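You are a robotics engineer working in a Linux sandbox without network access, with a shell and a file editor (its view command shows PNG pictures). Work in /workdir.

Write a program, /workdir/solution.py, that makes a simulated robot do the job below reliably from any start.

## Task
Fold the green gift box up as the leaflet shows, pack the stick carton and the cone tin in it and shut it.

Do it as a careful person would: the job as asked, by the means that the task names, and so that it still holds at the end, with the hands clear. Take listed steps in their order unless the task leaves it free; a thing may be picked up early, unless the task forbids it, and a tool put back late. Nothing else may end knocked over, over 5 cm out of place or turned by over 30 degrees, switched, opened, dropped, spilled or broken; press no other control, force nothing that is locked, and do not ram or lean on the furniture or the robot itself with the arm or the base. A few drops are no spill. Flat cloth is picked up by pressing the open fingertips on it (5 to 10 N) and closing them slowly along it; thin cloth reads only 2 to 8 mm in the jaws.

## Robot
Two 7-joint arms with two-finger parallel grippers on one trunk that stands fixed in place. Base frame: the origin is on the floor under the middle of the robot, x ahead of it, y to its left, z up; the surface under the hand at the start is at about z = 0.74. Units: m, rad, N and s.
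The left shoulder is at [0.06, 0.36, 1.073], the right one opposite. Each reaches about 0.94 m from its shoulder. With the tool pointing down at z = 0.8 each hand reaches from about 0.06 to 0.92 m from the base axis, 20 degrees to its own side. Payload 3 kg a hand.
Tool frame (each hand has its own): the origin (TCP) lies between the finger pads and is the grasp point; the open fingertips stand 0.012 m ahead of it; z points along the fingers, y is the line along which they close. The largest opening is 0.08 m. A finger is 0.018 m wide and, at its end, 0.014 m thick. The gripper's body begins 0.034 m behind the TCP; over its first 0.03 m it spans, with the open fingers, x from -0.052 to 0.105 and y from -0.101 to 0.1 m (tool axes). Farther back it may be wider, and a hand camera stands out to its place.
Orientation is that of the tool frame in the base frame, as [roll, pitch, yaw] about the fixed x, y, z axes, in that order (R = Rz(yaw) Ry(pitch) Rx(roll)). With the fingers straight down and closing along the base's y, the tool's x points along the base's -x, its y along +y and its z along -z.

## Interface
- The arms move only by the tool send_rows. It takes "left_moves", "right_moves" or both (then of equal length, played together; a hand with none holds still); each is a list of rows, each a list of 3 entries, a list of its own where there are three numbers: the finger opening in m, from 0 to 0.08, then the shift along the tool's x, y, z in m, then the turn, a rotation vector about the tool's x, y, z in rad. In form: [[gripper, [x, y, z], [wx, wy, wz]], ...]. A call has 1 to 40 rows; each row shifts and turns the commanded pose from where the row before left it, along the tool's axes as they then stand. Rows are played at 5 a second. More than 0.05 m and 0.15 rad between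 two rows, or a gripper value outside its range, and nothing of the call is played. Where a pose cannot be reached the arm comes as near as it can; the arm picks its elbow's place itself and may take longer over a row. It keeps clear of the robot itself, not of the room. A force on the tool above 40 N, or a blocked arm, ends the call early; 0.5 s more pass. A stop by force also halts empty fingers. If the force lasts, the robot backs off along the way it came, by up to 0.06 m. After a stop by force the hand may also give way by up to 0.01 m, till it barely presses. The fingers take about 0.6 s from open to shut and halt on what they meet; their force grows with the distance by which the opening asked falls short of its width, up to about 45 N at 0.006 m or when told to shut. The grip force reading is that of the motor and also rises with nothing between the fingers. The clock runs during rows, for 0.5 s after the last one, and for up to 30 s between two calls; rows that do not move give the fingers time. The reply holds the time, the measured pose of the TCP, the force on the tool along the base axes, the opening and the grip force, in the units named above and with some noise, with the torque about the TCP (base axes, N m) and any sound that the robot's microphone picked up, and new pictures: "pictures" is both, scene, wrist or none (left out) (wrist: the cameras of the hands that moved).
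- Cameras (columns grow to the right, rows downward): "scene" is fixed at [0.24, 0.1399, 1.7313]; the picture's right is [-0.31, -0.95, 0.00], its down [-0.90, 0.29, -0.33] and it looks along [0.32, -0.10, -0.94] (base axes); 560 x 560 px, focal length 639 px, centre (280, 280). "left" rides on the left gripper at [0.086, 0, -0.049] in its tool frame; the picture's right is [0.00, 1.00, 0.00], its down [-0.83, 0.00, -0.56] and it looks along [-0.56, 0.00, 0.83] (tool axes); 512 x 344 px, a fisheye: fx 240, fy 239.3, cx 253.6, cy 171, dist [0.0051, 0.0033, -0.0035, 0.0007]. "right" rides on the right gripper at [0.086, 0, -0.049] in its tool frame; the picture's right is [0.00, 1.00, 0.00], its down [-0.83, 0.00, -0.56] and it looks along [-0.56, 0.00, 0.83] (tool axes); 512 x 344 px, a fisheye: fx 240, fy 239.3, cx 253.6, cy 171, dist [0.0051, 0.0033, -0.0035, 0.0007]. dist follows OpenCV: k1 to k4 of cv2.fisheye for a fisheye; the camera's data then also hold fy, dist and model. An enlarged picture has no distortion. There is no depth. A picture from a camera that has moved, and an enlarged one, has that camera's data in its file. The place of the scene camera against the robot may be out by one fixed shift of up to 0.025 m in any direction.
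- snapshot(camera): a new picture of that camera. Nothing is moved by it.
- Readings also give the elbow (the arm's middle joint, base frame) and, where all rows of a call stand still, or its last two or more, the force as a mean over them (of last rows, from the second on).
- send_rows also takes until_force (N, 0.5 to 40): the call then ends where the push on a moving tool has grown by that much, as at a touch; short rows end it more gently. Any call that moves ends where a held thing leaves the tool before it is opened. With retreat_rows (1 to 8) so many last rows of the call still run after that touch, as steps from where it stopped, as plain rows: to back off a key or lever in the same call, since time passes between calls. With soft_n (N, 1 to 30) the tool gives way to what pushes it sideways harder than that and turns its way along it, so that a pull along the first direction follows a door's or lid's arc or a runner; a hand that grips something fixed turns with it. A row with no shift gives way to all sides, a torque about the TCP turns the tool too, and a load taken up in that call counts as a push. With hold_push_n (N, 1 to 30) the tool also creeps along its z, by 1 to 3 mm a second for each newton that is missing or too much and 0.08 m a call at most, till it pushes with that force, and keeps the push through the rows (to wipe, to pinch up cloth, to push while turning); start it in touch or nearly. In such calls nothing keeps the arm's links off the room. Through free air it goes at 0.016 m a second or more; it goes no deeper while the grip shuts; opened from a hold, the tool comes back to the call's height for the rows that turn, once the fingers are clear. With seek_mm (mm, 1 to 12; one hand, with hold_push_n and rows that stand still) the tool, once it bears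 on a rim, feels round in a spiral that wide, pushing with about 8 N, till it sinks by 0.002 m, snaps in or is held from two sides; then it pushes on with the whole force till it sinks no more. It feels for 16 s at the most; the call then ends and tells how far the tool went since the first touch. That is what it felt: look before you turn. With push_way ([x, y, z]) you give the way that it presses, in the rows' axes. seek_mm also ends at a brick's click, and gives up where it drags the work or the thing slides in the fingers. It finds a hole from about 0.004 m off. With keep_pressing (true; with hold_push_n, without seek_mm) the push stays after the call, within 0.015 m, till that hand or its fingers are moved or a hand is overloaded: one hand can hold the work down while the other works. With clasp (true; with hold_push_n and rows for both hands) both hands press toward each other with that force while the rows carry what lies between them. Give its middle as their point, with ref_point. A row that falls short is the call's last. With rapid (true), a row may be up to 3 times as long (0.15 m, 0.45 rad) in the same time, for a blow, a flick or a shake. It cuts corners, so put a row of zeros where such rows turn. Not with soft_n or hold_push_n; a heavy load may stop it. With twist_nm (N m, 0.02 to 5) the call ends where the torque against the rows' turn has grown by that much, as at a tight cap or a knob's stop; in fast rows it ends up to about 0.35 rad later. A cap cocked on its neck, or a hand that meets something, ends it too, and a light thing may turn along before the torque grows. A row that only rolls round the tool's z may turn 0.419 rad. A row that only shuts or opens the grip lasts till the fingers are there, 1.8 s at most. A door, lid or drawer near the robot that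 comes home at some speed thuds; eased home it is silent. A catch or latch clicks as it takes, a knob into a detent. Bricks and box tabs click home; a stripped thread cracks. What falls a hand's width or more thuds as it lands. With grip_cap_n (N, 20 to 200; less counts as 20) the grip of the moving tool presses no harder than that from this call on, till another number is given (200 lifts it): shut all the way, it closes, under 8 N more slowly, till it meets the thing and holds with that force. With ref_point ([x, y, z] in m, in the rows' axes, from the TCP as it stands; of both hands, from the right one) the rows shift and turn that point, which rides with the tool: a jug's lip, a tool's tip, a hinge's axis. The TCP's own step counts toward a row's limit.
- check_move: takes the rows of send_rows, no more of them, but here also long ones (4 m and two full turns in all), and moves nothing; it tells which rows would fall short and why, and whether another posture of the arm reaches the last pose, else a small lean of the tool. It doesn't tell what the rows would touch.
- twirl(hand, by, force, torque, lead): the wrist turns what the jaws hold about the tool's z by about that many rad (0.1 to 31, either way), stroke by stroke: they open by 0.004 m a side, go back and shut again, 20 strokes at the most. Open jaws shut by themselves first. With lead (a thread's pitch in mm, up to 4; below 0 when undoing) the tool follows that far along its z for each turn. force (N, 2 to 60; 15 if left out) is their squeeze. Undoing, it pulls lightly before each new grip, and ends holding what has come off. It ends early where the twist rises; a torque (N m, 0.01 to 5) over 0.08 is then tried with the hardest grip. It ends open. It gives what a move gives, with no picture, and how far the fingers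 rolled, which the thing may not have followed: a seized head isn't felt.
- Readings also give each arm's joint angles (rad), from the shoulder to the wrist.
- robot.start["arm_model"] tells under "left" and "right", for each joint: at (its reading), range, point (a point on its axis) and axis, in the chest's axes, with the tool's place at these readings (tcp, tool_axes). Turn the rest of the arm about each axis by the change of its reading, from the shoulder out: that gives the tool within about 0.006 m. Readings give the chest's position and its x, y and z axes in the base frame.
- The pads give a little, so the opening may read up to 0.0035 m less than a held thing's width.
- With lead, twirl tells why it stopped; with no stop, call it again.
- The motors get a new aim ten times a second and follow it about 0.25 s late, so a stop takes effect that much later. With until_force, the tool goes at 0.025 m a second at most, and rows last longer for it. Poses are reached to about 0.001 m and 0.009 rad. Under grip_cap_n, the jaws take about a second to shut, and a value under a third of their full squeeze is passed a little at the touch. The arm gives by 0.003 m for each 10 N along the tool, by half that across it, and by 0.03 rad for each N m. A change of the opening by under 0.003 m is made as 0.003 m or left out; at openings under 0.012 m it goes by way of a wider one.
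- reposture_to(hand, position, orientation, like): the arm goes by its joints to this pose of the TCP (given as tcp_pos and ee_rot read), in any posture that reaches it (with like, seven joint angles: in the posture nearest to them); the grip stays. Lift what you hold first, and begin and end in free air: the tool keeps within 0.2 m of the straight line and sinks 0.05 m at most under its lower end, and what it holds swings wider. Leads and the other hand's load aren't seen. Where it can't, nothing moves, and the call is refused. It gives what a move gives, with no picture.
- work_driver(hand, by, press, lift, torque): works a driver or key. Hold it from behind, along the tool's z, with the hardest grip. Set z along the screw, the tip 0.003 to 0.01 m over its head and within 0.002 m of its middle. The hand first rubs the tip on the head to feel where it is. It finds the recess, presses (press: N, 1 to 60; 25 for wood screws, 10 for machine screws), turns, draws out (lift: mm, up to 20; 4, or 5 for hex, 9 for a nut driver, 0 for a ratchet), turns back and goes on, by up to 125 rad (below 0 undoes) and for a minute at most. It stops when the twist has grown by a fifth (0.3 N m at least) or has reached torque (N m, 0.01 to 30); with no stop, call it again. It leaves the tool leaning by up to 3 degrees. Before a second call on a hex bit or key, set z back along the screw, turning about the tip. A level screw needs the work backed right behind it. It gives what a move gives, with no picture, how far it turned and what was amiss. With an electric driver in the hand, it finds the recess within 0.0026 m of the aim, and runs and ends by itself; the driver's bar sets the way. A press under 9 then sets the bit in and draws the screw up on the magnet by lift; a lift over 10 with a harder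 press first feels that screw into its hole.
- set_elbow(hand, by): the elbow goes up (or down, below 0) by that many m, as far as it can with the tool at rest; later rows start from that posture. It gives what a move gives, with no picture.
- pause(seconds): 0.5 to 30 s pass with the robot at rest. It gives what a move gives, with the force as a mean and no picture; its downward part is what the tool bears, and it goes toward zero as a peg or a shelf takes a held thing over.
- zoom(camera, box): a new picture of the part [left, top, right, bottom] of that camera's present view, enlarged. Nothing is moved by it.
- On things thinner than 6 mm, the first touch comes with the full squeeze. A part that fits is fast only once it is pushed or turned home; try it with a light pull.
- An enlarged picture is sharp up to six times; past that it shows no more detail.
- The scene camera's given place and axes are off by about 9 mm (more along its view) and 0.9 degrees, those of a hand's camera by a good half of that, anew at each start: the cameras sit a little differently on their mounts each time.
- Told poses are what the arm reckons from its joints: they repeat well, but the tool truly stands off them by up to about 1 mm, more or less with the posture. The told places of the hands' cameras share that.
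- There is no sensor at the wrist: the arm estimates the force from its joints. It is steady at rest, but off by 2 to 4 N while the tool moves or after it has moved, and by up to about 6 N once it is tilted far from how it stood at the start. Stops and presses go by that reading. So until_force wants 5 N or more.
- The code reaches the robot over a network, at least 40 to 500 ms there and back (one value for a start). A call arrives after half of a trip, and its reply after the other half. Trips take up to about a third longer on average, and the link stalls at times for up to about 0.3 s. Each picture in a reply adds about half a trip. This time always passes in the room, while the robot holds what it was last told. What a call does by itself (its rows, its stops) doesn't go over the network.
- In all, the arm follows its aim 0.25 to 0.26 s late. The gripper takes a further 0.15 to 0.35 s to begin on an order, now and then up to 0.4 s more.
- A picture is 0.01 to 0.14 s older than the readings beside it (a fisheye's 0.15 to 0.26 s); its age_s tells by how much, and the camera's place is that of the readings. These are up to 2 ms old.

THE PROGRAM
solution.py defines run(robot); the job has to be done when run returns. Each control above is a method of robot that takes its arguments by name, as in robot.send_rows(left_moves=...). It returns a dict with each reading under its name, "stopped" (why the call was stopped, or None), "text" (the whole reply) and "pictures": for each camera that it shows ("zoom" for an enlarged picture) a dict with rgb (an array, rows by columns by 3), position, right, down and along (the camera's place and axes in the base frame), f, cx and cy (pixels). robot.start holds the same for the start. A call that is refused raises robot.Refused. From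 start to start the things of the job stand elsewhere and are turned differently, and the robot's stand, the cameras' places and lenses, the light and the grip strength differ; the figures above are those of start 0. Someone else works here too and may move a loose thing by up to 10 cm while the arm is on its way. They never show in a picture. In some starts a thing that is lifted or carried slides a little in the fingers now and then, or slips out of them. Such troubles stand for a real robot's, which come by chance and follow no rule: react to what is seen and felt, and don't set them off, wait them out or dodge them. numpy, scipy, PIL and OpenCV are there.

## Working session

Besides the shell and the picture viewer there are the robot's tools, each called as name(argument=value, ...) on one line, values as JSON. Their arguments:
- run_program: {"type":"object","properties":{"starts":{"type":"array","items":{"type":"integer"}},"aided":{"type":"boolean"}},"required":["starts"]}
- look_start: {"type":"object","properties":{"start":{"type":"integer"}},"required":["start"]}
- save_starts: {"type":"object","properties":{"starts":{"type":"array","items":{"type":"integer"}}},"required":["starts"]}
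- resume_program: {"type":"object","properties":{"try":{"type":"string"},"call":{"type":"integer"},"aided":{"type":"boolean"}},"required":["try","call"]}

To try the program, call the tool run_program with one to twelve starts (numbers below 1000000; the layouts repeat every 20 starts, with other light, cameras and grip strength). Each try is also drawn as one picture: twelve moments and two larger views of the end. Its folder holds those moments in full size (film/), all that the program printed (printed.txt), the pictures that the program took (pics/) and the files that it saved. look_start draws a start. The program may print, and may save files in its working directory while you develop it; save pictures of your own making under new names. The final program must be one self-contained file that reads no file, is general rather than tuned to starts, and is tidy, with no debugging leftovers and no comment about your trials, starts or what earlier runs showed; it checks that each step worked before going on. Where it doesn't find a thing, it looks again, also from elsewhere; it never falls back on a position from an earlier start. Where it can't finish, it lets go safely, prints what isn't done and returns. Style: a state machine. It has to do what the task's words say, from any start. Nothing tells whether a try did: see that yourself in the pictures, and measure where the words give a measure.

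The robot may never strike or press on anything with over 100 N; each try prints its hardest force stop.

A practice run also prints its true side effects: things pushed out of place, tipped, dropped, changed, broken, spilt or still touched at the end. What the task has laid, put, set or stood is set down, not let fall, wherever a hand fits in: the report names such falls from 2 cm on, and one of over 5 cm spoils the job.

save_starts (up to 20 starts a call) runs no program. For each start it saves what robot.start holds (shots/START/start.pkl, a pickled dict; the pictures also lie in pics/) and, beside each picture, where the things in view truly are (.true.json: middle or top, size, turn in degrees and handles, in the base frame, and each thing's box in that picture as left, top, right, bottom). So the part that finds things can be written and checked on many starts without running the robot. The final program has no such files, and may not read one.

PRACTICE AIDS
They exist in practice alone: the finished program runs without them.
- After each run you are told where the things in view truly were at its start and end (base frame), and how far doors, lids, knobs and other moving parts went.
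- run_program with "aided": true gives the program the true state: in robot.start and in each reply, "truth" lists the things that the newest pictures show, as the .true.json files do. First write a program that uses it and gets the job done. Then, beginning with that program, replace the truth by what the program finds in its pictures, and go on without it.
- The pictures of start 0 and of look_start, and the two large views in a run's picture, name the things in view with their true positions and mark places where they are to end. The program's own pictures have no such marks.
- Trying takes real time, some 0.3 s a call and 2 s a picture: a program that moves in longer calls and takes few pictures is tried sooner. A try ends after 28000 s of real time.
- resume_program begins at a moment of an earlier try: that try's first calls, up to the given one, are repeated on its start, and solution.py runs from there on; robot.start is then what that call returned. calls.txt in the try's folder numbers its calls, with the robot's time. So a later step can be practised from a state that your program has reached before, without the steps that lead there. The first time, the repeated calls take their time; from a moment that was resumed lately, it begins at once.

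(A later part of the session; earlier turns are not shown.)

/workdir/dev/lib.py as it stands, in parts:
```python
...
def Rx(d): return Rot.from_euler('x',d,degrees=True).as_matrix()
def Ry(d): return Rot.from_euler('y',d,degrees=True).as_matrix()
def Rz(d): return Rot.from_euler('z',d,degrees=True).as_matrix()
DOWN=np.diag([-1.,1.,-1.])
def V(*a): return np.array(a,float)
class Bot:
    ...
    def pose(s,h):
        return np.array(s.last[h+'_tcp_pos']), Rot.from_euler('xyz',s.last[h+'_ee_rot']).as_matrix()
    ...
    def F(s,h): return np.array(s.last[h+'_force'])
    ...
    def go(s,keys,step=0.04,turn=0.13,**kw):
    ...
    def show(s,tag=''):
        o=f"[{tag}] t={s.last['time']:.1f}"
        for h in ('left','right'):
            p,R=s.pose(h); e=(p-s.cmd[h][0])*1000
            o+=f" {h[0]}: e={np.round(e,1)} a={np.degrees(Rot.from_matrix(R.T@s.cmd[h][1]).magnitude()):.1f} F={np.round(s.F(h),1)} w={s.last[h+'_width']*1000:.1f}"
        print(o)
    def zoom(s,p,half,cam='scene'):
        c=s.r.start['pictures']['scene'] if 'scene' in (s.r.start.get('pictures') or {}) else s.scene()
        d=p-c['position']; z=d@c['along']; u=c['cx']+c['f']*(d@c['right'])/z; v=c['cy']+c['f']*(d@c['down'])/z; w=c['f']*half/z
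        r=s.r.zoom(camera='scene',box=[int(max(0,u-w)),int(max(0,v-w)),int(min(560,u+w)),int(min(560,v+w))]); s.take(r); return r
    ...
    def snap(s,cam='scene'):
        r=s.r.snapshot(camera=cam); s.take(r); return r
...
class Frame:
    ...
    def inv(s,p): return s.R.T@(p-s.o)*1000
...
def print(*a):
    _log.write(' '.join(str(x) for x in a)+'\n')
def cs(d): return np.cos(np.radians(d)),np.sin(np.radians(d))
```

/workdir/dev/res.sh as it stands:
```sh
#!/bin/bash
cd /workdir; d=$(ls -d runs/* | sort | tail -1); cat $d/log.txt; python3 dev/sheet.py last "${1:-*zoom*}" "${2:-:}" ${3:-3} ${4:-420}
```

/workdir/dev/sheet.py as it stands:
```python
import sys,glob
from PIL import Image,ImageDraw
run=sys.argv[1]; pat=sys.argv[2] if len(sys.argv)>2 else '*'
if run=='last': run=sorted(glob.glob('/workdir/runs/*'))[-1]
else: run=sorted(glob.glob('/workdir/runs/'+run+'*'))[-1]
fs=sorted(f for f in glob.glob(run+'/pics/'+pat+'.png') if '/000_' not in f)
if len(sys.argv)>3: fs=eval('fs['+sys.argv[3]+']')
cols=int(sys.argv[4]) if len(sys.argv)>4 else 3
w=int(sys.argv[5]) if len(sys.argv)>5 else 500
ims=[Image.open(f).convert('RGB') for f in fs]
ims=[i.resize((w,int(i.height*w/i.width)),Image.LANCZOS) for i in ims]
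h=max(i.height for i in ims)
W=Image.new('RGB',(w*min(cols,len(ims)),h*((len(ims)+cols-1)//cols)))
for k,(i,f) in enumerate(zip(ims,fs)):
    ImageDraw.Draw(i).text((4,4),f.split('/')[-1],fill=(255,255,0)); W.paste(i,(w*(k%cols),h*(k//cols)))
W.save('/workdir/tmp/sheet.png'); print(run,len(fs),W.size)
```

View /workdir/tmp/hand.png

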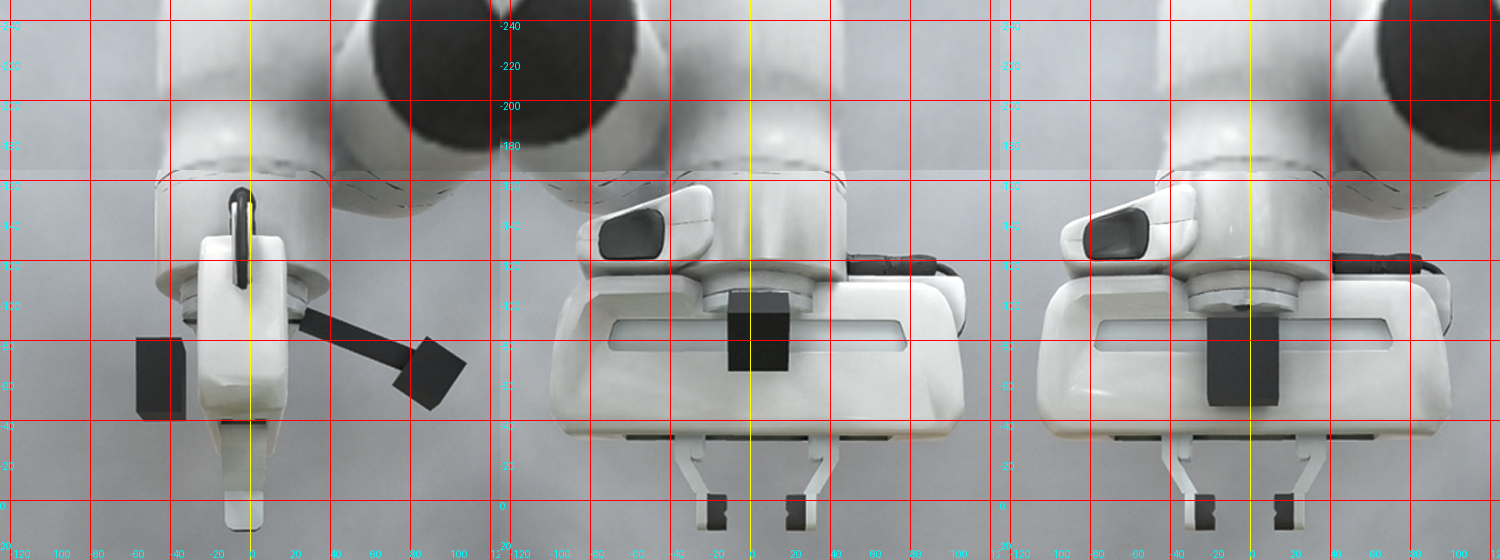

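```bash
cd /workdir; python3 - <<'E'
import json,glob
for i in range(20):
    T={}
    for f in glob.glob(f'/workdir/shots/{i}/pics/*.true.json'):
        T.update({t['name']:t for t in json.load(open(f))['things']})
    s=f'{i:2d} '
    for k in ('green gift box','stick carton','cone tin','leaflet'):
        if k in T: s+=f"{k[:5]} {T[k]['centre']} {T[k]['yaw']:.0f} | "
    print(s,[k for k in T if not k.startswith(('green','stick','cone','leaf'))])
    if 'leaflet' in T: L=T['leaflet']
print(L)
E
cat dev/e4.py; cat runs/012_start4/log.txt | head -30
```

```text
 0 green [0.414, -0.053, 0.741] -83 | stick [0.612, 0.272, 0.749] -105 | cone  [0.666, -0.22, 0.749] -170 |  []
 1 green [0.554, -0.129, 0.741] 35 | stick [0.483, 0.324, 0.749] 51 | cone  [0.446, -0.395, 0.749] 155 |  []
 2 green [0.5, 0.033, 0.741] 140 | stick [0.448, 0.418, 0.749] -41 | cone  [0.503, -0.359, 0.749] 111 | leafl [0.832, 0.093, 0.873] -90 |  []
 3 green [0.414, 0.024, 0.741] -93 | stick [0.451, 0.382, 0.749] -108 | cone  [0.603, -0.231, 0.749] 101 | leafl [0.818, -0.014, 0.873] -94 |  []
 4 green [0.448, -0.044, 0.741] -95 | stick [0.468, 0.299, 0.749] -74 | cone  [0.533, -0.411, 0.749] -62 |  []
 5 green [0.585, 0.051, 0.741] -142 | stick [0.651, 0.311, 0.749] 130 | cone  [0.581, -0.338, 0.749] -66 |  []
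 6 green [0.43, 0.113, 0.741] -69 | stick [0.503, 0.465, 0.749] 117 | cone  [0.462, -0.271, 0.749] -82 | leafl [0.83, 0.076, 0.873] -90 |  []
 7 green [0.546, -0.105, 0.741] -77 | stick [0.551, 0.315, 0.749] 63 | cone  [0.494, -0.349, 0.749] 19 |  []
 8 green [0.482, 0.05, 0.741] -115 | stick [0.523, 0.372, 0.749] 153 | cone  [0.552, -0.26, 0.749] 114 |  []
 9 green [0.423, -0.116, 0.741] -109 | stick [0.471, 0.23, 0.749] 50 | cone  [0.399, -0.418, 0.749] 125 |  []
10 green [0.526, -0.097, 0.741] -135 | stick [0.601, 0.264, 0.749] -117 | cone  [0.615, -0.505, 0.749] -34 |  []
11 green [0.476, 0.071, 0.741] -64 | stick [0.465, 0.429, 0.749] 138 | cone  [0.542, -0.269, 0.749] -58 |  []
12 green [0.53, 0.049, 0.741] -117 | stick [0.635, 0.422, 0.749] 115 | cone  [0.503, -0.269, 0.749] 147 |  []
13 green [0.492, -0.102, 0.741] 146 | stick [0.449, 0.282, 0.749] -154 | cone  [0.638, -0.348, 0.749] -173 |  []
14 green [0.441, -0.044, 0.741] -78 | stick [0.5, 0.287, 0.749] 75 | cone  [0.465, -0.462, 0.749] -121 |  []
15 green [0.448, 0.072, 0.741] -85 | stick [0.54, 0.356, 0.749] -57 | cone  [0.543, -0.303, 0.749] 52 |  []
16 green [0.51, -0.069, 0.741] 120 | stick [0.38, 0.267, 0.749] 148 | cone  [0.474, -0.43, 0.749] 76 | leafl [0.812, -0.119, 0.873] -89 |  []
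17 green [0.418, 0.087, 0.741] -81 | stick [0.469, 0.408, 0.749] 10 | cone  [0.505, -0.207, 0.749] -129 |  []
18 green [0.416, -0.195, 0.741] -105 | stick [0.537, 0.167, 0.749] 62 | cone  [0.482, -0.538, 0.749] -1 |  []
19 green [0.4, -0.112, 0.741] -92 | stick [0.492, 0.246, 0.749] 118 | cone  [0.5, -0.445, 0.749] -162 |  []
{'name': 'leaflet', 'centre': [0.812, -0.119, 0.873], 'size': [0.42, 0.193, 0.265], 'yaw': -89.0, 'tilt': 0, 'foot_top_z': [0.74, 1.005], 'box': [10, 174, 235, 351]}
def run(robot):
    b=Bot(robot); B=boxframe(b)
    X0=50; YB=-25.0
    def P(phi,w,z,yb=YB,sq=0):
        R=B.tool(0,90,phi)
        return (tip(B.p(X0,yb,z),R,(0,-w/2-14,12)),R,(w-sq)/1000)
    b.go([{'left':(V(0.45,0.4,0.95),DOWN,0.0),'right':P(-1.5,80,100)},{'right':P(-1.5,80,8)}]); b.show('above')
    b.go({'right':P(-1.5,80,-4),'n':4}); b.show('press')
    q=P(-1.5,80,-4)
    r=b.go({'right':(q[0],q[1],0.073),'n':5},pictures='wrist'); b.show('squeeze'); print(r['right_finger_force'])
    for phis in ([0,1,2,3,4,5],[7,9,11,13,15],[18,21,24,27,30]):
        keys=[]
        for phi in phis:
            w=np.interp(phi,[0,19,29,36],[76,72,68,65]); wc=73 if phi<4 else 69 if phi<14 else 66 if phi<23 else 63
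            keys.append({'right':P(phi,w,-5,YB-2,w-wc)})
        r=b.go(keys+[{'right':(None,),'n':2}],pictures='wrist'); b.show(f'roll {phi}'); print(r['right_finger_force']); b.angles(r)
    r=b.go({'right':P(30,68,6,YB-2,5)[:2],'n':3},pictures='wrist'); b.show('unload'); b.angles(r)
    r=b.go({'right':(None,None,0.08),'n':3}); 
    r=b.go({'right':P(30,80,80,YB-2)},pictures='wrist'); b.angles(r)
    r=b.go({'right':P(0,80,120,YB-2)},pictures='wrist'); b.angles(r)
NOTE stopped in row 7 (left hand): the force on the tool passed its limit at 40 N (the readings are from after the stop); the commanded pose is now the measured one
[above] t=24.1 l: e=[0. 0. 0.] a=0.0 F=[-1.5  1.2  4.4] w=79.7 r: e=[ 0.6 -0.4 -0.5] a=0.1 F=[ 2.2 -0.2 -1.6] w=0.0
[pin] t=26.7 l: e=[ 1.  -1.4 -0.9] a=0.7 F=[-6.1  6.5 21.2] w=79.2 r: e=[ 0.2 -0.2 -0.3] a=0.1 F=[ 2.1 -0.5 -1.4] w=0.0
[low] t=30.2 l: e=[ 1.  -1.5 -0.9] a=0.7 F=[-5.   3.7 21.6] w=79.4 r: e=[-0.1 -0.3 -1. ] a=0.2 F=[ 0.3  1.4 -0.3] w=80.1
[touch] t=32.0 l: e=[ 1.3 -1.8 -0.8] a=0.7 F=[-3.9  3.1 20.1] w=79.4 r: e=[-2.1  0.  -1.1] a=0.4 F=[-4.6 -0.3  0.6] w=80.1
[arc] t=35.4 l: e=[ 2.7 -2.4 -0.9] a=1.2 F=[-0.6  2.7 21. ] w=79.6 r: e=[-3.5 -0.8 -1.1] a=0.6 F=[-8.1 -2.5 -2.9] w=80.1
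   ang: {'left outer wall': 1.2, 'front wall': 42.7, 'left back ear': 1.3, 'left lid wing': 1.2} [([0.454, -0.049, 0.744], -94.0, 1)]
[arc60] t=38.1 l: e=[ 3.  -2.4 -0.9] a=1.3 F=[ 0.2  2.3 20.9] w=79.6 r: e=[-2.6 -0.5 -0.5] a=0.7 F=[-8.  -2.1  1.9] w=80.1
   ang: {'front wall': 56.9, 'left front ear': -1.6, 'left back ear': 1.3, 'left lid wing': 1.2} [([0.455, -0.049, 0.741], -94.0, 0)]
[back] t=40.5 l: e=[ 3.  -2.4 -0.9] a=1.2 F=[-0.2  2.5 21.4] w=79.6 r: e=[ 0.3  0.5 -0.7] a=0.1 F=[ 2.   0.8 -1.4] w=80.1
   ang: {'front wall': 26.9, 'left front ear': -1.5, 'left back ear': 1.3, 'left lid wing': 1.2} [([0.455, -0.049, 0.741], -94.0, 0)]
[arc90] t=43.5 l: e=[ 3.4 -2.2 -0.9] a=0.8 F=[ 1.3  2.7 21. ] w=79.9 r: e=[-2.9 -0.6 -1.3] a=0.6 F=[-5.2 -1.4  0.1] w=80.1
   ang: {'front wall': 78.7, 'left front ear': -24.9, 'left back ear': 1.3, 'left lid wing': 1.2} [([0.458, -0.05, 0.742], -93.0, 0)]
[back] t=46.1 l: e=[ 3.4 -2.2 -1. ] a=0.9 F=[ 1.   3.3 21. ] w=80.1 r: e=[-0.3  0.2 -0.4] a=0.2 F=[ 0.5  0.5 -0.9] w=80.1
   ang: {'front wall': 40.3, 'left front ear': -4.1, 'left back ear': 1.3, 'left lid wing': 1.2} [([0.458, -0.05, 0.741], -93.0, 0)]
[arc110] t=49.1 l: e=[ 3.9 -2.1 -0.8] a=0.8 F=[ 2.   2.9 20.5] w=80.1 r: e=[-2.5 -0.3 -0.2] a=0.8 F=[-7.5 -4.2  1.9] w=80.1
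   ang: {'front wall': 92.7, 'left front ear': -38.0, 'left back ear': 1.4, 'left lid wing': 1.3} [([0.462, -0.05, 0.741], -91.0, 0)]
[back] t=51.5 l: e=[ 3.7 -2.1 -1. ] a=0.9 F=[ 1.3  3.4 20.4] w=80.1 r: e=[-0.6  0.5 -0.1] a=0.2 F=[ 2.1  1.2 -1. ] w=80.1
   ang: {'front wall': 70.6, 'left front ear': -16.4, 'left back ear': 1.4, 'left lid wing': 1.3} [([0.462, -0.051, 0.741], -91.0, 0)]
[arc130] t=54.5 l: e=[ 4.3 -2.1 -0.1] a=0.5 F=[ 4.6  1.7 21.3] w=79.9 r: e=[-2.7  1.6  3.3] a=1.4 F=[-11.5  -0.4  11.9] w=80.1
   ang: {'front wall': 108.7, 'left front ear': -48.5, 'left back ear': 1.4, 'left lid wing': 1.3} [([0.464, -0.051, 0.741], -90.0, 0)]
[back] t=56.9 l: e=[ 3.6 -2.1 -0.7] a=0.7 F=[ 2.2  4.4 19.6] w=80.1 r: e=[-0.3  0.  -0.4] a=0.2 F=[ 2.4  0.2 -1.2] w=80.1
   ang: {'front wall': 75.1, 'left front ear': -22.0, 'left back ear': 1.4, 'left lid wing': 1.3} [([0.464, -0.052, 0.741], -90.0, 0)]
[arc150] t=59.9 l: e=[ 3.9 -1.5  1.3] a=1.4 F=[ 6.4  3.5 20.8] w=79.6 r: e=[-2.2  2.3  6.7] a=1.7 F=[-8.5 -2.3 22.1] w=80.1
   ang: {'front wall': 122.8, 'left front ear': -46.7, 'left back ear': 1.4} [([0.468, -0.052, 0.741], -88.0, 0)]
[back] t=62.2 l: e=[ 2.8 -1.7 -0.8] a=0.6 F=[ 0.3  3.4 20.5] w=79.9 r: e=[ 0.1 -0.1 -1. ] a=0.2 F=[ 1.3  0.2 -1.3] w=80.1
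   ang: {'front wall': 76.0, 'left front ear': -23.5, 'left back ear': 1.4, 'left lid wing': 1.3} [([0.469, -0.053, 0.741], -87.0, 0)]
   ang: {'front wall': 75.9, 'left front ear': -23.1, 'left back ear': 1.3, 'left lid wing': 1.3} [([0.469, -0.053, 0.741], -87.0, 0)]
```

View /workdir/tmp/tops.png

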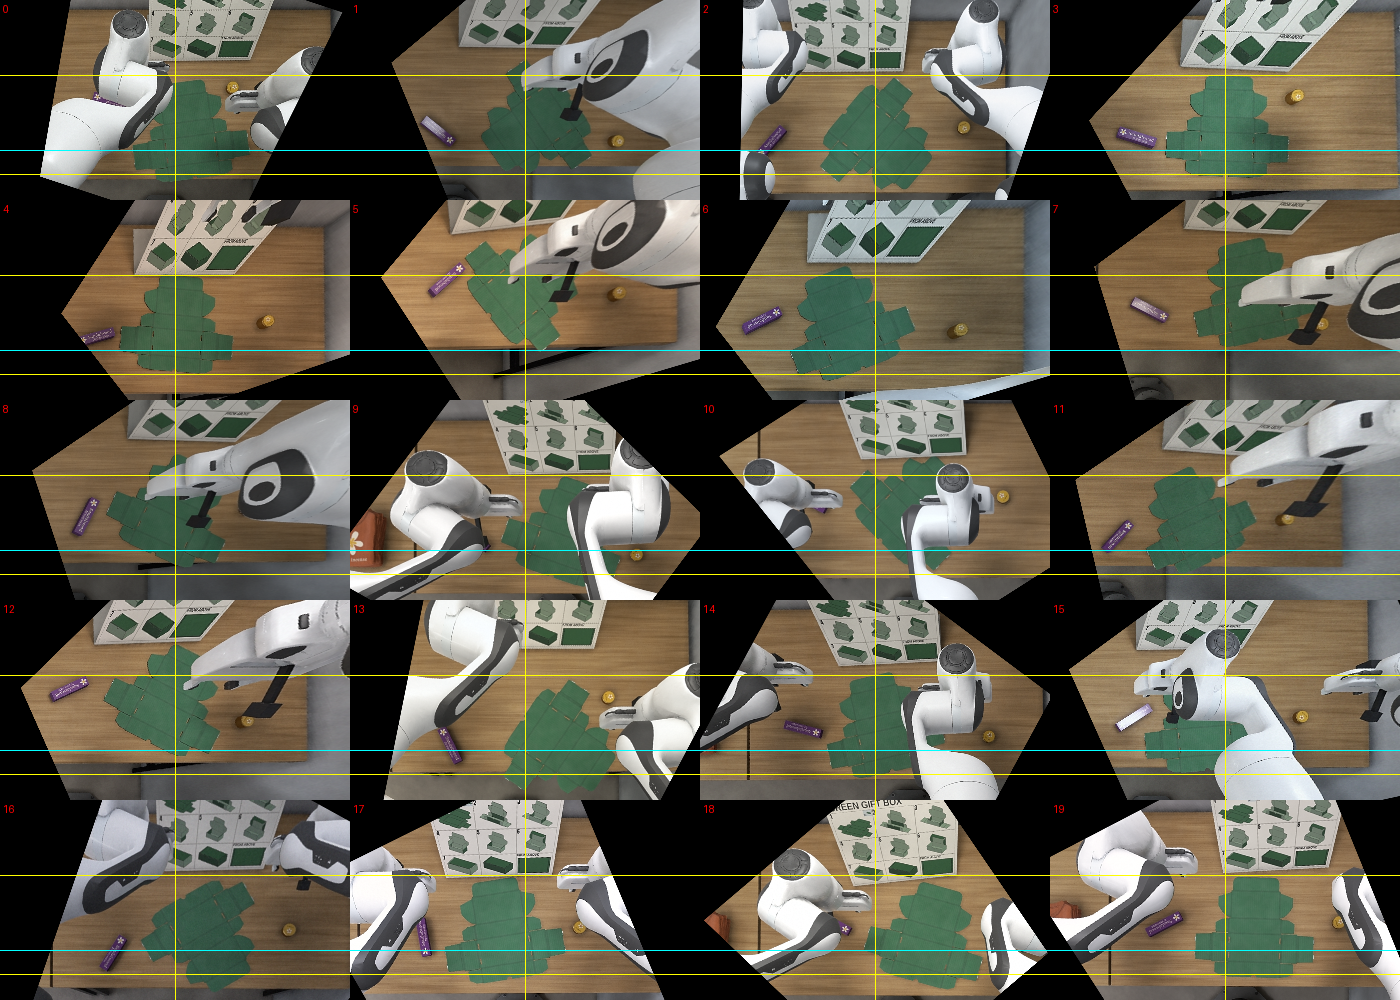

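```bash
cd /workdir/dev; cat > lib2.py <<'E'
# ---- dev additions
PIV={'front wall':(0,-56.5),'back wall':(0,56.5),'left outer wall':(-108.2,0),'right outer wall':(108.2,0),'green gift box':(0,0)}
FLATPIV={'lid':(0,117.7),'tuck flap':(0,227.5),'left wall top':(-169.4,0),'right wall top':(169.4,0),'left inner wall':(-176.1,0),'right inner wall':(176.1,0)}
def tdict(r): return {t['name'].replace('green gift box ',''):t for t in r.get('truth',[])}
def fit_truth(T,flat=False):
    P=dict(PIV); 
    if flat: P.update(FLATPIV)
    a=[];c=[]
    for k,v in P.items():
        if k in T: a.append(v); c.append((T[k].get('pivot') or T[k]['centre'])[:2])
    a=np.array(a)/1000; c=np.array(c)
    if len(a)<3: 
        t=T['green gift box']; return Frame(t['centre'],t['yaw'])
    A=a-a.mean(0); C=c-c.mean(0); th=np.arctan2((A[:,0]*C[:,1]-A[:,1]*C[:,0]).sum(),(A*C).sum())
    R=np.array([[np.cos(th),-np.sin(th)],[np.sin(th),np.cos(th)]]); o=c.mean(0)-R@a.mean(0)
    return Frame(o,np.degrees(th))
def H(B,pt,az,fwd=0,side=0,off=(0,0,-12),g=None):
    """tool pose: point off (upright hand axes = box axes) at pt; fwd leans to -Y, side to +X"""
    L=Rx(fwd)@Ry(side)
    return (B.p(*(np.array(pt,float)-L@np.array(off,float))),B.R@L@Rz(az)@np.diag([1.,-1.,-1.]),None if g is None else g/1000)
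def inb(b,B,h,off=(0,0,12)):
    p,R=b.pose(h); return B.inv(p+R@np.array(off)/1000)
def rep(b,r,tag,B=None):
    b.show(tag); T=tdict(r)
    short=lambda k:''.join(w[0] for w in k.split()) if k!='lid' else 'lid'
    s=' '.join(f"{short(k)}={t['now']:.0f}" for k,t in sorted(T.items()) if 'now' in t and abs(t['now'])>1.5)
    if 'green gift box' in T:
        t=T['green gift box']; F=fit_truth(T)
        s+=f" | box {np.round(B.inv(F.o)[:2],1) if B else F.o} dyaw {F.yaw-(B.yaw if B else 0):.1f} z {t['centre'][2]} tilt {t.get('tilt')}"
    print('     ',s)
def look(b,cam='scene',flat=False):
    r=b.snap(cam); return fit_truth(tdict(r),flat),r
def view(b,B,tag,half=0.25,c=(0,40,40)):
    r=b.zoom(B.p(*c),half); rep(b,r,tag,B); return r
E
cat > mk.sh <<'E'
#!/bin/bash
cd /workdir/dev; cat lib.py lib2.py "$@" > ../solution.py; python3 -m py_compile ../solution.py
E
cat > e7.py <<'E'
def arrange(b,B,G):
    h='left'
    b.go({'right':(V(0.42,-0.33,0.98),DOWN,0.08)})
    b.go([{h:H(B,(0,30,80),-90,g=80)},{h:H(B,(0,30,10),-90)},{h:H(B,(0,30,0),-90),'n':4}]); b.show('press')
    b.go([{h:H(G,(0,30,0),-90),'step':0.012},{h:(None,),'n':1},{h:H(G,(0,30,12),-90),'n':2},{h:H(G,(-65,20,120),-90)}]); b.show('dragged')
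def pin(b,B,h,pt,az,fwd=0,side=0,g=60,depth=8):
    x,y=pt; z=3+9*abs(np.sin(np.radians(fwd)))
    b.go([{h:H(B,(x,y,14),az,fwd,side,g=g)},{h:H(B,(x,y,z),az,fwd,side),'n':3},{h:H(B,(x,y,z-depth),az,fwd,side),'n':3}]); b.show('pin')
def unpin(b,h,up=0.014):
    p,R=b.cmd[h]; b.go({h:(p+V(0,0,up),R),'n':3})
def run(robot):
    b=Bot(robot); B=fit_truth(b.T,True); G=Frame((0.35,0.0),-90)
    arrange(b,B,G)
    B,r=look(b,flat=True); rep(b,r,'arranged',G)
    pin(b,B,'left',(-65,10),-90,fwd=-10)
    X=92
    P=lambda y,z,fwd=2.5,side=0: H(B,(X,y,z),0,fwd,side,(0,-40,-12),80)
    b.go([{'right':P(-123,80)},{'right':P(-123,10)},{'right':P(-123,-1.5),'n':4},{'right':(None,),'n':1}]); b.show('table')
    z0=inb(b,B,'right',(0,40,12))[2]; print('z0',z0)
    z=z0+0.8
    b.go([{'right':P(-123,z),'n':2},{'right':P(-114,z),'n':4}]); b.show('push')
    r0=57.5
    r=b.go([{'right':P(-56.5-r0*cs(a)[0],z+r0*cs(a)[1])} for a in np.linspace(3,30,8)]); view(b,B,'30')
    def Q(a):
        # pad touches the outer face at radius 52 or the edge
        c,s=cs(a); r=60 if a<90 else 50
        return P(-56.5-r*c-1.5*s,1.5+r*s-(8 if a<90 else 0),side=np.interp(a,[30,70],[0,15]))
    b.go([{'right':Q(a)} for a in [36,44,52,60,70,80,89,96,104,112]]+[{'right':(None,),'n':1}]); view(b,B,'112')
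    b.go([{'right':P(-75,50,side=15)},{'right':P(-75,120,side=15)}]); view(b,B,'rel')
    unpin(b,'left'); B,r=look(b)
    pin(b,B,'left',(-65,-5),-90,fwd=12)
    X=55
    P=lambda y,z,fwd=-2.5,side=0,g=80: H(B,(X,y,z),0,fwd,side,(0,g/2,-12),g)
    b.go([{'right':H(B,(130,100,130),0)},{'right':P(288,80)},{'right':P(288,10)},{'right':P(288,-1.5),'n':4},{'right':(None,),'n':1}]); b.show('table')
    z0=inb(b,B,'right',(0,-40,12))[2]; print('z0',z0); z=z0+0.8
    b.go([{'right':P(288,z),'n':2},{'right':P(278,z),'n':4}]); b.show('push')
    r0=221.5
    r=b.go([{'right':P(56.5+r0*cs(a)[0],z+r0*cs(a)[1])} for a in [1,2,4,6,9,12,16,20,25,30]]); view(b,B,'30')
    r=b.go([{'right':P(56.5+r0*cs(a)[0],z-4+r0*cs(a)[1])} for a in [36,42,48,54,60,66,72,78,84,90]]); view(b,B,'90',c=(0,40,90))
E
./mk.sh e7.py
```

```text
(no output)
```

run_program(starts=[3], aided=true)

```text
start 3: the program ran to its end; ended at 44 s after 22 calls; force stops 1, the hardest at 40 N; side effects: gift mailer is still touched; gift mailer left side is still touched; picture: runs/014_start3/film.png
truly, at the start (base frame, m): green gift box middle [0.414, 0.024, 0.741], turned -93.0 degrees; stick carton middle [0.451, 0.382, 0.749], turned -108.0 degrees; green gift box inside top [0.418, 0.023, 0.743], turned -93.0 degrees; cone tin middle [0.603, -0.231, 0.749], turned 101.0 degrees; green gift box right lid wing middle [0.581, -0.104, 0.741], turned to 0.0 degrees (shut 90.0, open 0.0); green gift box right back ear middle [0.493, -0.11, 0.741], turned to 0.0 degrees (shut 90.0, open 0.0); green gift box right outer wall middle [0.407, -0.115, 0.741], turned to 0.0 degrees (shut 90.0, open 0.0); green gift box right wall top middle [0.405, -0.149, 0.741], turned to 0.0 degrees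 (shut 90.0, open 0.0); green gift box lid middle [0.586, 0.015, 0.741], turned to -0.0 degrees (shut 90.0, open 0.0); green gift box back wall middle [0.501, 0.019, 0.741], turned to -0.0 degrees (shut 90.0, open 0.0); green gift box right inner wall middle [0.404, -0.182, 0.741], turned to 0.0 degrees (shut 90.0, open 0.0); green gift box tuck flap middle [0.668, 0.011, 0.741], turned to -0.0 degrees (shut 90.0, open 0.0); green gift box left lid wing middle [0.593, 0.134, 0.741], turned to 0.0 degrees (shut 90.0, open 0.0); green gift box left back ear middle [0.506, 0.149, 0.741], turned to 0.0 degrees (shut 90.0, open 0.0); leaflet middle [0.818, -0.014, 0.873], turned -94.0 degrees; green gift box left inner wall middle [0.424, 0.23, 0.741], turned to 0.0 degrees (shut 90.0, open 0.0)
truly, at the end (base frame, m): green gift box middle [0.41, 0.021, 0.741], turned -93.0 degrees; stick carton middle [0.451, 0.382, 0.749], turned -108.0 degrees; green gift box inside top [0.414, 0.021, 0.743], turned -93.0 degrees; cone tin middle [0.603, -0.231, 0.749], turned 101.0 degrees; green gift box left outer wall middle [0.416, 0.16, 0.742], turned to 0.1 degrees (shut 90.0, open 0.0); green gift box left front ear middle [0.33, 0.154, 0.742], turned to 0.0 degrees (shut 90.0, open 0.0); green gift box front wall middle [0.323, 0.025, 0.742], turned to 0.9 degrees (shut 90.0, open 0.0); green gift box left wall top middle [0.417, 0.194, 0.742], turned to 0.0 degrees (shut 90.0, open 0.0); green gift box left back ear middle [0.501, 0.147, 0.742], turned to 0.0 degrees (shut 90.0, open 0.0); green gift box back wall middle [0.497, 0.017, 0.742], turned to 0.7 degrees (shut 90.0, open 0.0); green gift box left inner wall middle [0.419, 0.227, 0.742], turned to -0.0 degrees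 (shut 90.0, open 0.0); green gift box left lid wing middle [0.588, 0.133, 0.742], turned to 0.0 degrees (shut 90.0, open 0.0); green gift box lid middle [0.582, 0.013, 0.742], turned to -1.0 degrees (shut 90.0, open 0.0); green gift box right outer wall middle [0.403, -0.118, 0.742], turned to 0.0 degrees (shut 90.0, open 0.0); green gift box right front ear middle [0.318, -0.105, 0.742], turned to 0.0 degrees (shut 90.0, open 0.0); green gift box right back ear middle [0.489, -0.113, 0.742], turned to 0.0 degrees (shut 90.0, open 0.0)
truly, parts that move: green gift box right lid wing turns from 90 (shut) to 0 (open) degrees: 0 at the start, 0 to 0 on the way, -0 at the end; green gift box right back ear turns from 90 (shut) to 0 (open) degrees: 0 at the start, 0 to 0 on the way, 0 at the end; green gift box right outer wall turns from 90 (shut) to 0 (open) degrees: 0 at the start, 0 to 0 on the way, 0 at the end; green gift box right wall top turns from 90 (shut) to 0 (open) degrees: 0 at the start, 0 to 0 on the way, -0 at the end; green gift box lid turns from 90 (shut) to 0 (open) degrees: -0 at the start, -1 to 0.3 on the way, -1 at the end; green gift box back wall turns from 90 (shut) to 0 (open) degrees: -0 at the start, -0 to 0.7 on the way, 0.7 at the end; green gift box right inner wall turns from 90 (shut) to 0 (open) degrees: 0 at the start, 0 to 0 on the way, -0 at the end; green gift box tuck flap turns from 90 (shut) to 0 (open) degrees: -0 at the start, -0 to 1 on the way, 1 at the end
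```

```bash
cd /workdir; dev/res.sh; cat runs/014*/calls.txt | cut -c1-100
```

```text
[press] t=6.2 l: e=[-0.  -0.2  3.4] a=0.4 F=[-1.4 -0.8  6.7] w=80.0 r: e=[-0.4  0.7 -0.4] a=0.0 F=[-0.1  0.5 -0.9] w=80.0
NOTE stopped in row 3 (left hand): the force on the tool passed its limit at 40 N (the readings are from after the stop); the commanded pose is now the measured one
[dragged] t=7.6 l: e=[0. 0. 0.] a=0.0 F=[1.7 1.2 0.1] w=80.0 r: e=[-0.2  0.7 -0.5] a=0.0 F=[ 0.4  0.8 -0.4] w=80.0
[arranged] t=7.6 l: e=[0. 0. 0.] a=0.0 F=[1.7 1.2 0.1] w=80.0 r: e=[-0.2  0.7 -0.5] a=0.0 F=[ 0.4  0.8 -0.4] w=80.0
       | box [-22.   58.8] dyaw -2.7 z 0.741 tilt 0
[pin] t=10.6 l: e=[ 0.  -0.2  7.8] a=0.4 F=[-7.1  5.  20.1] w=60.1 r: e=[-0.6  0.5 -0.3] a=0.1 F=[ 0.2  0.9 -0.7] w=80.0
[table] t=15.3 l: e=[ 0.2 -0.2  7.8] a=0.5 F=[-6.6  5.1 20. ] w=60.1 r: e=[-0.8  0.4  2. ] a=0.5 F=[ 0.2 -2.7  8.2] w=80.0
z0 0.7446806384130422
[push] t=17.4 l: e=[ 1.  -0.4  7.9] a=0.6 F=[-4.   2.3 20.6] w=60.1 r: e=[-1.3 -0.4 -0.7] a=0.3 F=[-3.8 -1.4 -0.5] w=80.0
[30] t=19.8 l: e=[ 1.4 -0.5  7.9] a=0.8 F=[-3.1  2.5 20.1] w=60.1 r: e=[-0.3  0.6 -0.9] a=0.2 F=[ 0.7  1.3 -0.7] w=80.0
       | box [0.5 2. ] dyaw 0.5 z 0.741 tilt 0
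[112] t=23.4 l: e=[ 1.5 -0.5  7.9] a=0.8 F=[-3.   2.1 19.5] w=60.1 r: e=[-0.4  0.3 -0.8] a=0.2 F=[0.4 1.6 0.4] w=80.0
       | box [0.5 2. ] dyaw 0.5 z 0.741 tilt 0
[rel] t=25.8 l: e=[ 1.5 -0.5  7.9] a=0.7 F=[-2.8  2.7 19.9] w=60.1 r: e=[-1.3  0.7 -0.7] a=0.2 F=[1.6 0.8 0.8] w=80.0
       | box [0.6 2.2] dyaw 0.5 z 0.741 tilt 0
[pin] t=31.1 l: e=[ 0.2 -0.2  7.8] a=0.2 F=[-2.5  6.1 22.4] w=60.1 r: e=[-0.7  0.8 -0.4] a=0.2 F=[1.  1.5 0.7] w=80.0
[table] t=35.1 l: e=[ 0.2 -0.3  7.8] a=0.2 F=[-1.6  6.1 21.6] w=60.1 r: e=[-0.8  0.7  1.9] a=1.2 F=[-2.7  0.4  7.1] w=80.0
z0 1.1994331716435047
[push] t=37.2 l: e=[-0.  -0.5  7.8] a=0.2 F=[-2.2  4.7 21.8] w=60.1 r: e=[ 2.4 -1.   0.2] a=0.6 F=[ 7.2 -0.8 -0.3] w=80.0
[30] t=40.1 l: e=[-0.  -0.6  7.8] a=0.2 F=[-2.6  4.7 21.7] w=60.1 r: e=[-1.6  0.4 -0.6] a=0.3 F=[ 1.3  0.1 -0.8] w=80.0
       | box [ 0.7 -0.6] dyaw -0.2 z 0.741 tilt 0
[90] t=43.5 l: e=[-0.  -0.7  7.8] a=0.2 F=[-0.5  3.9 20. ] w=60.1 r: e=[-0.7  0.5 -0.7] a=0.3 F=[-0.1  1.2  0.7] w=80.0
       | box [ 0.6 -0.6] dyaw -0.2 z 0.741 tilt 0
/workdir/runs/014_start3 5 (1260, 840)
1 2.1 s send_rows
2 6.2 s send_rows
3 7.6 s send_rows
4 8.0 s snapshot
5 10.6 s send_rows
6 15.3 s send_rows
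7 17.4 s send_rows
8 19.8 s send_rows
9 20.2 s zoom
10 23.4 s send_rows
11 23.8 s zoom
12 25.8 s send_rows
13 26.2 s zoom
14 27.8 s send_rows
15 28.2 s snapshot
16 31.1 s send_rows
17 35.1 s send_rows
18 37.2 s send_rows
19 40.1 s send_rows
20 40.4 s zoom
21 43.5 s send_rows
22 43.8 s zoom
```

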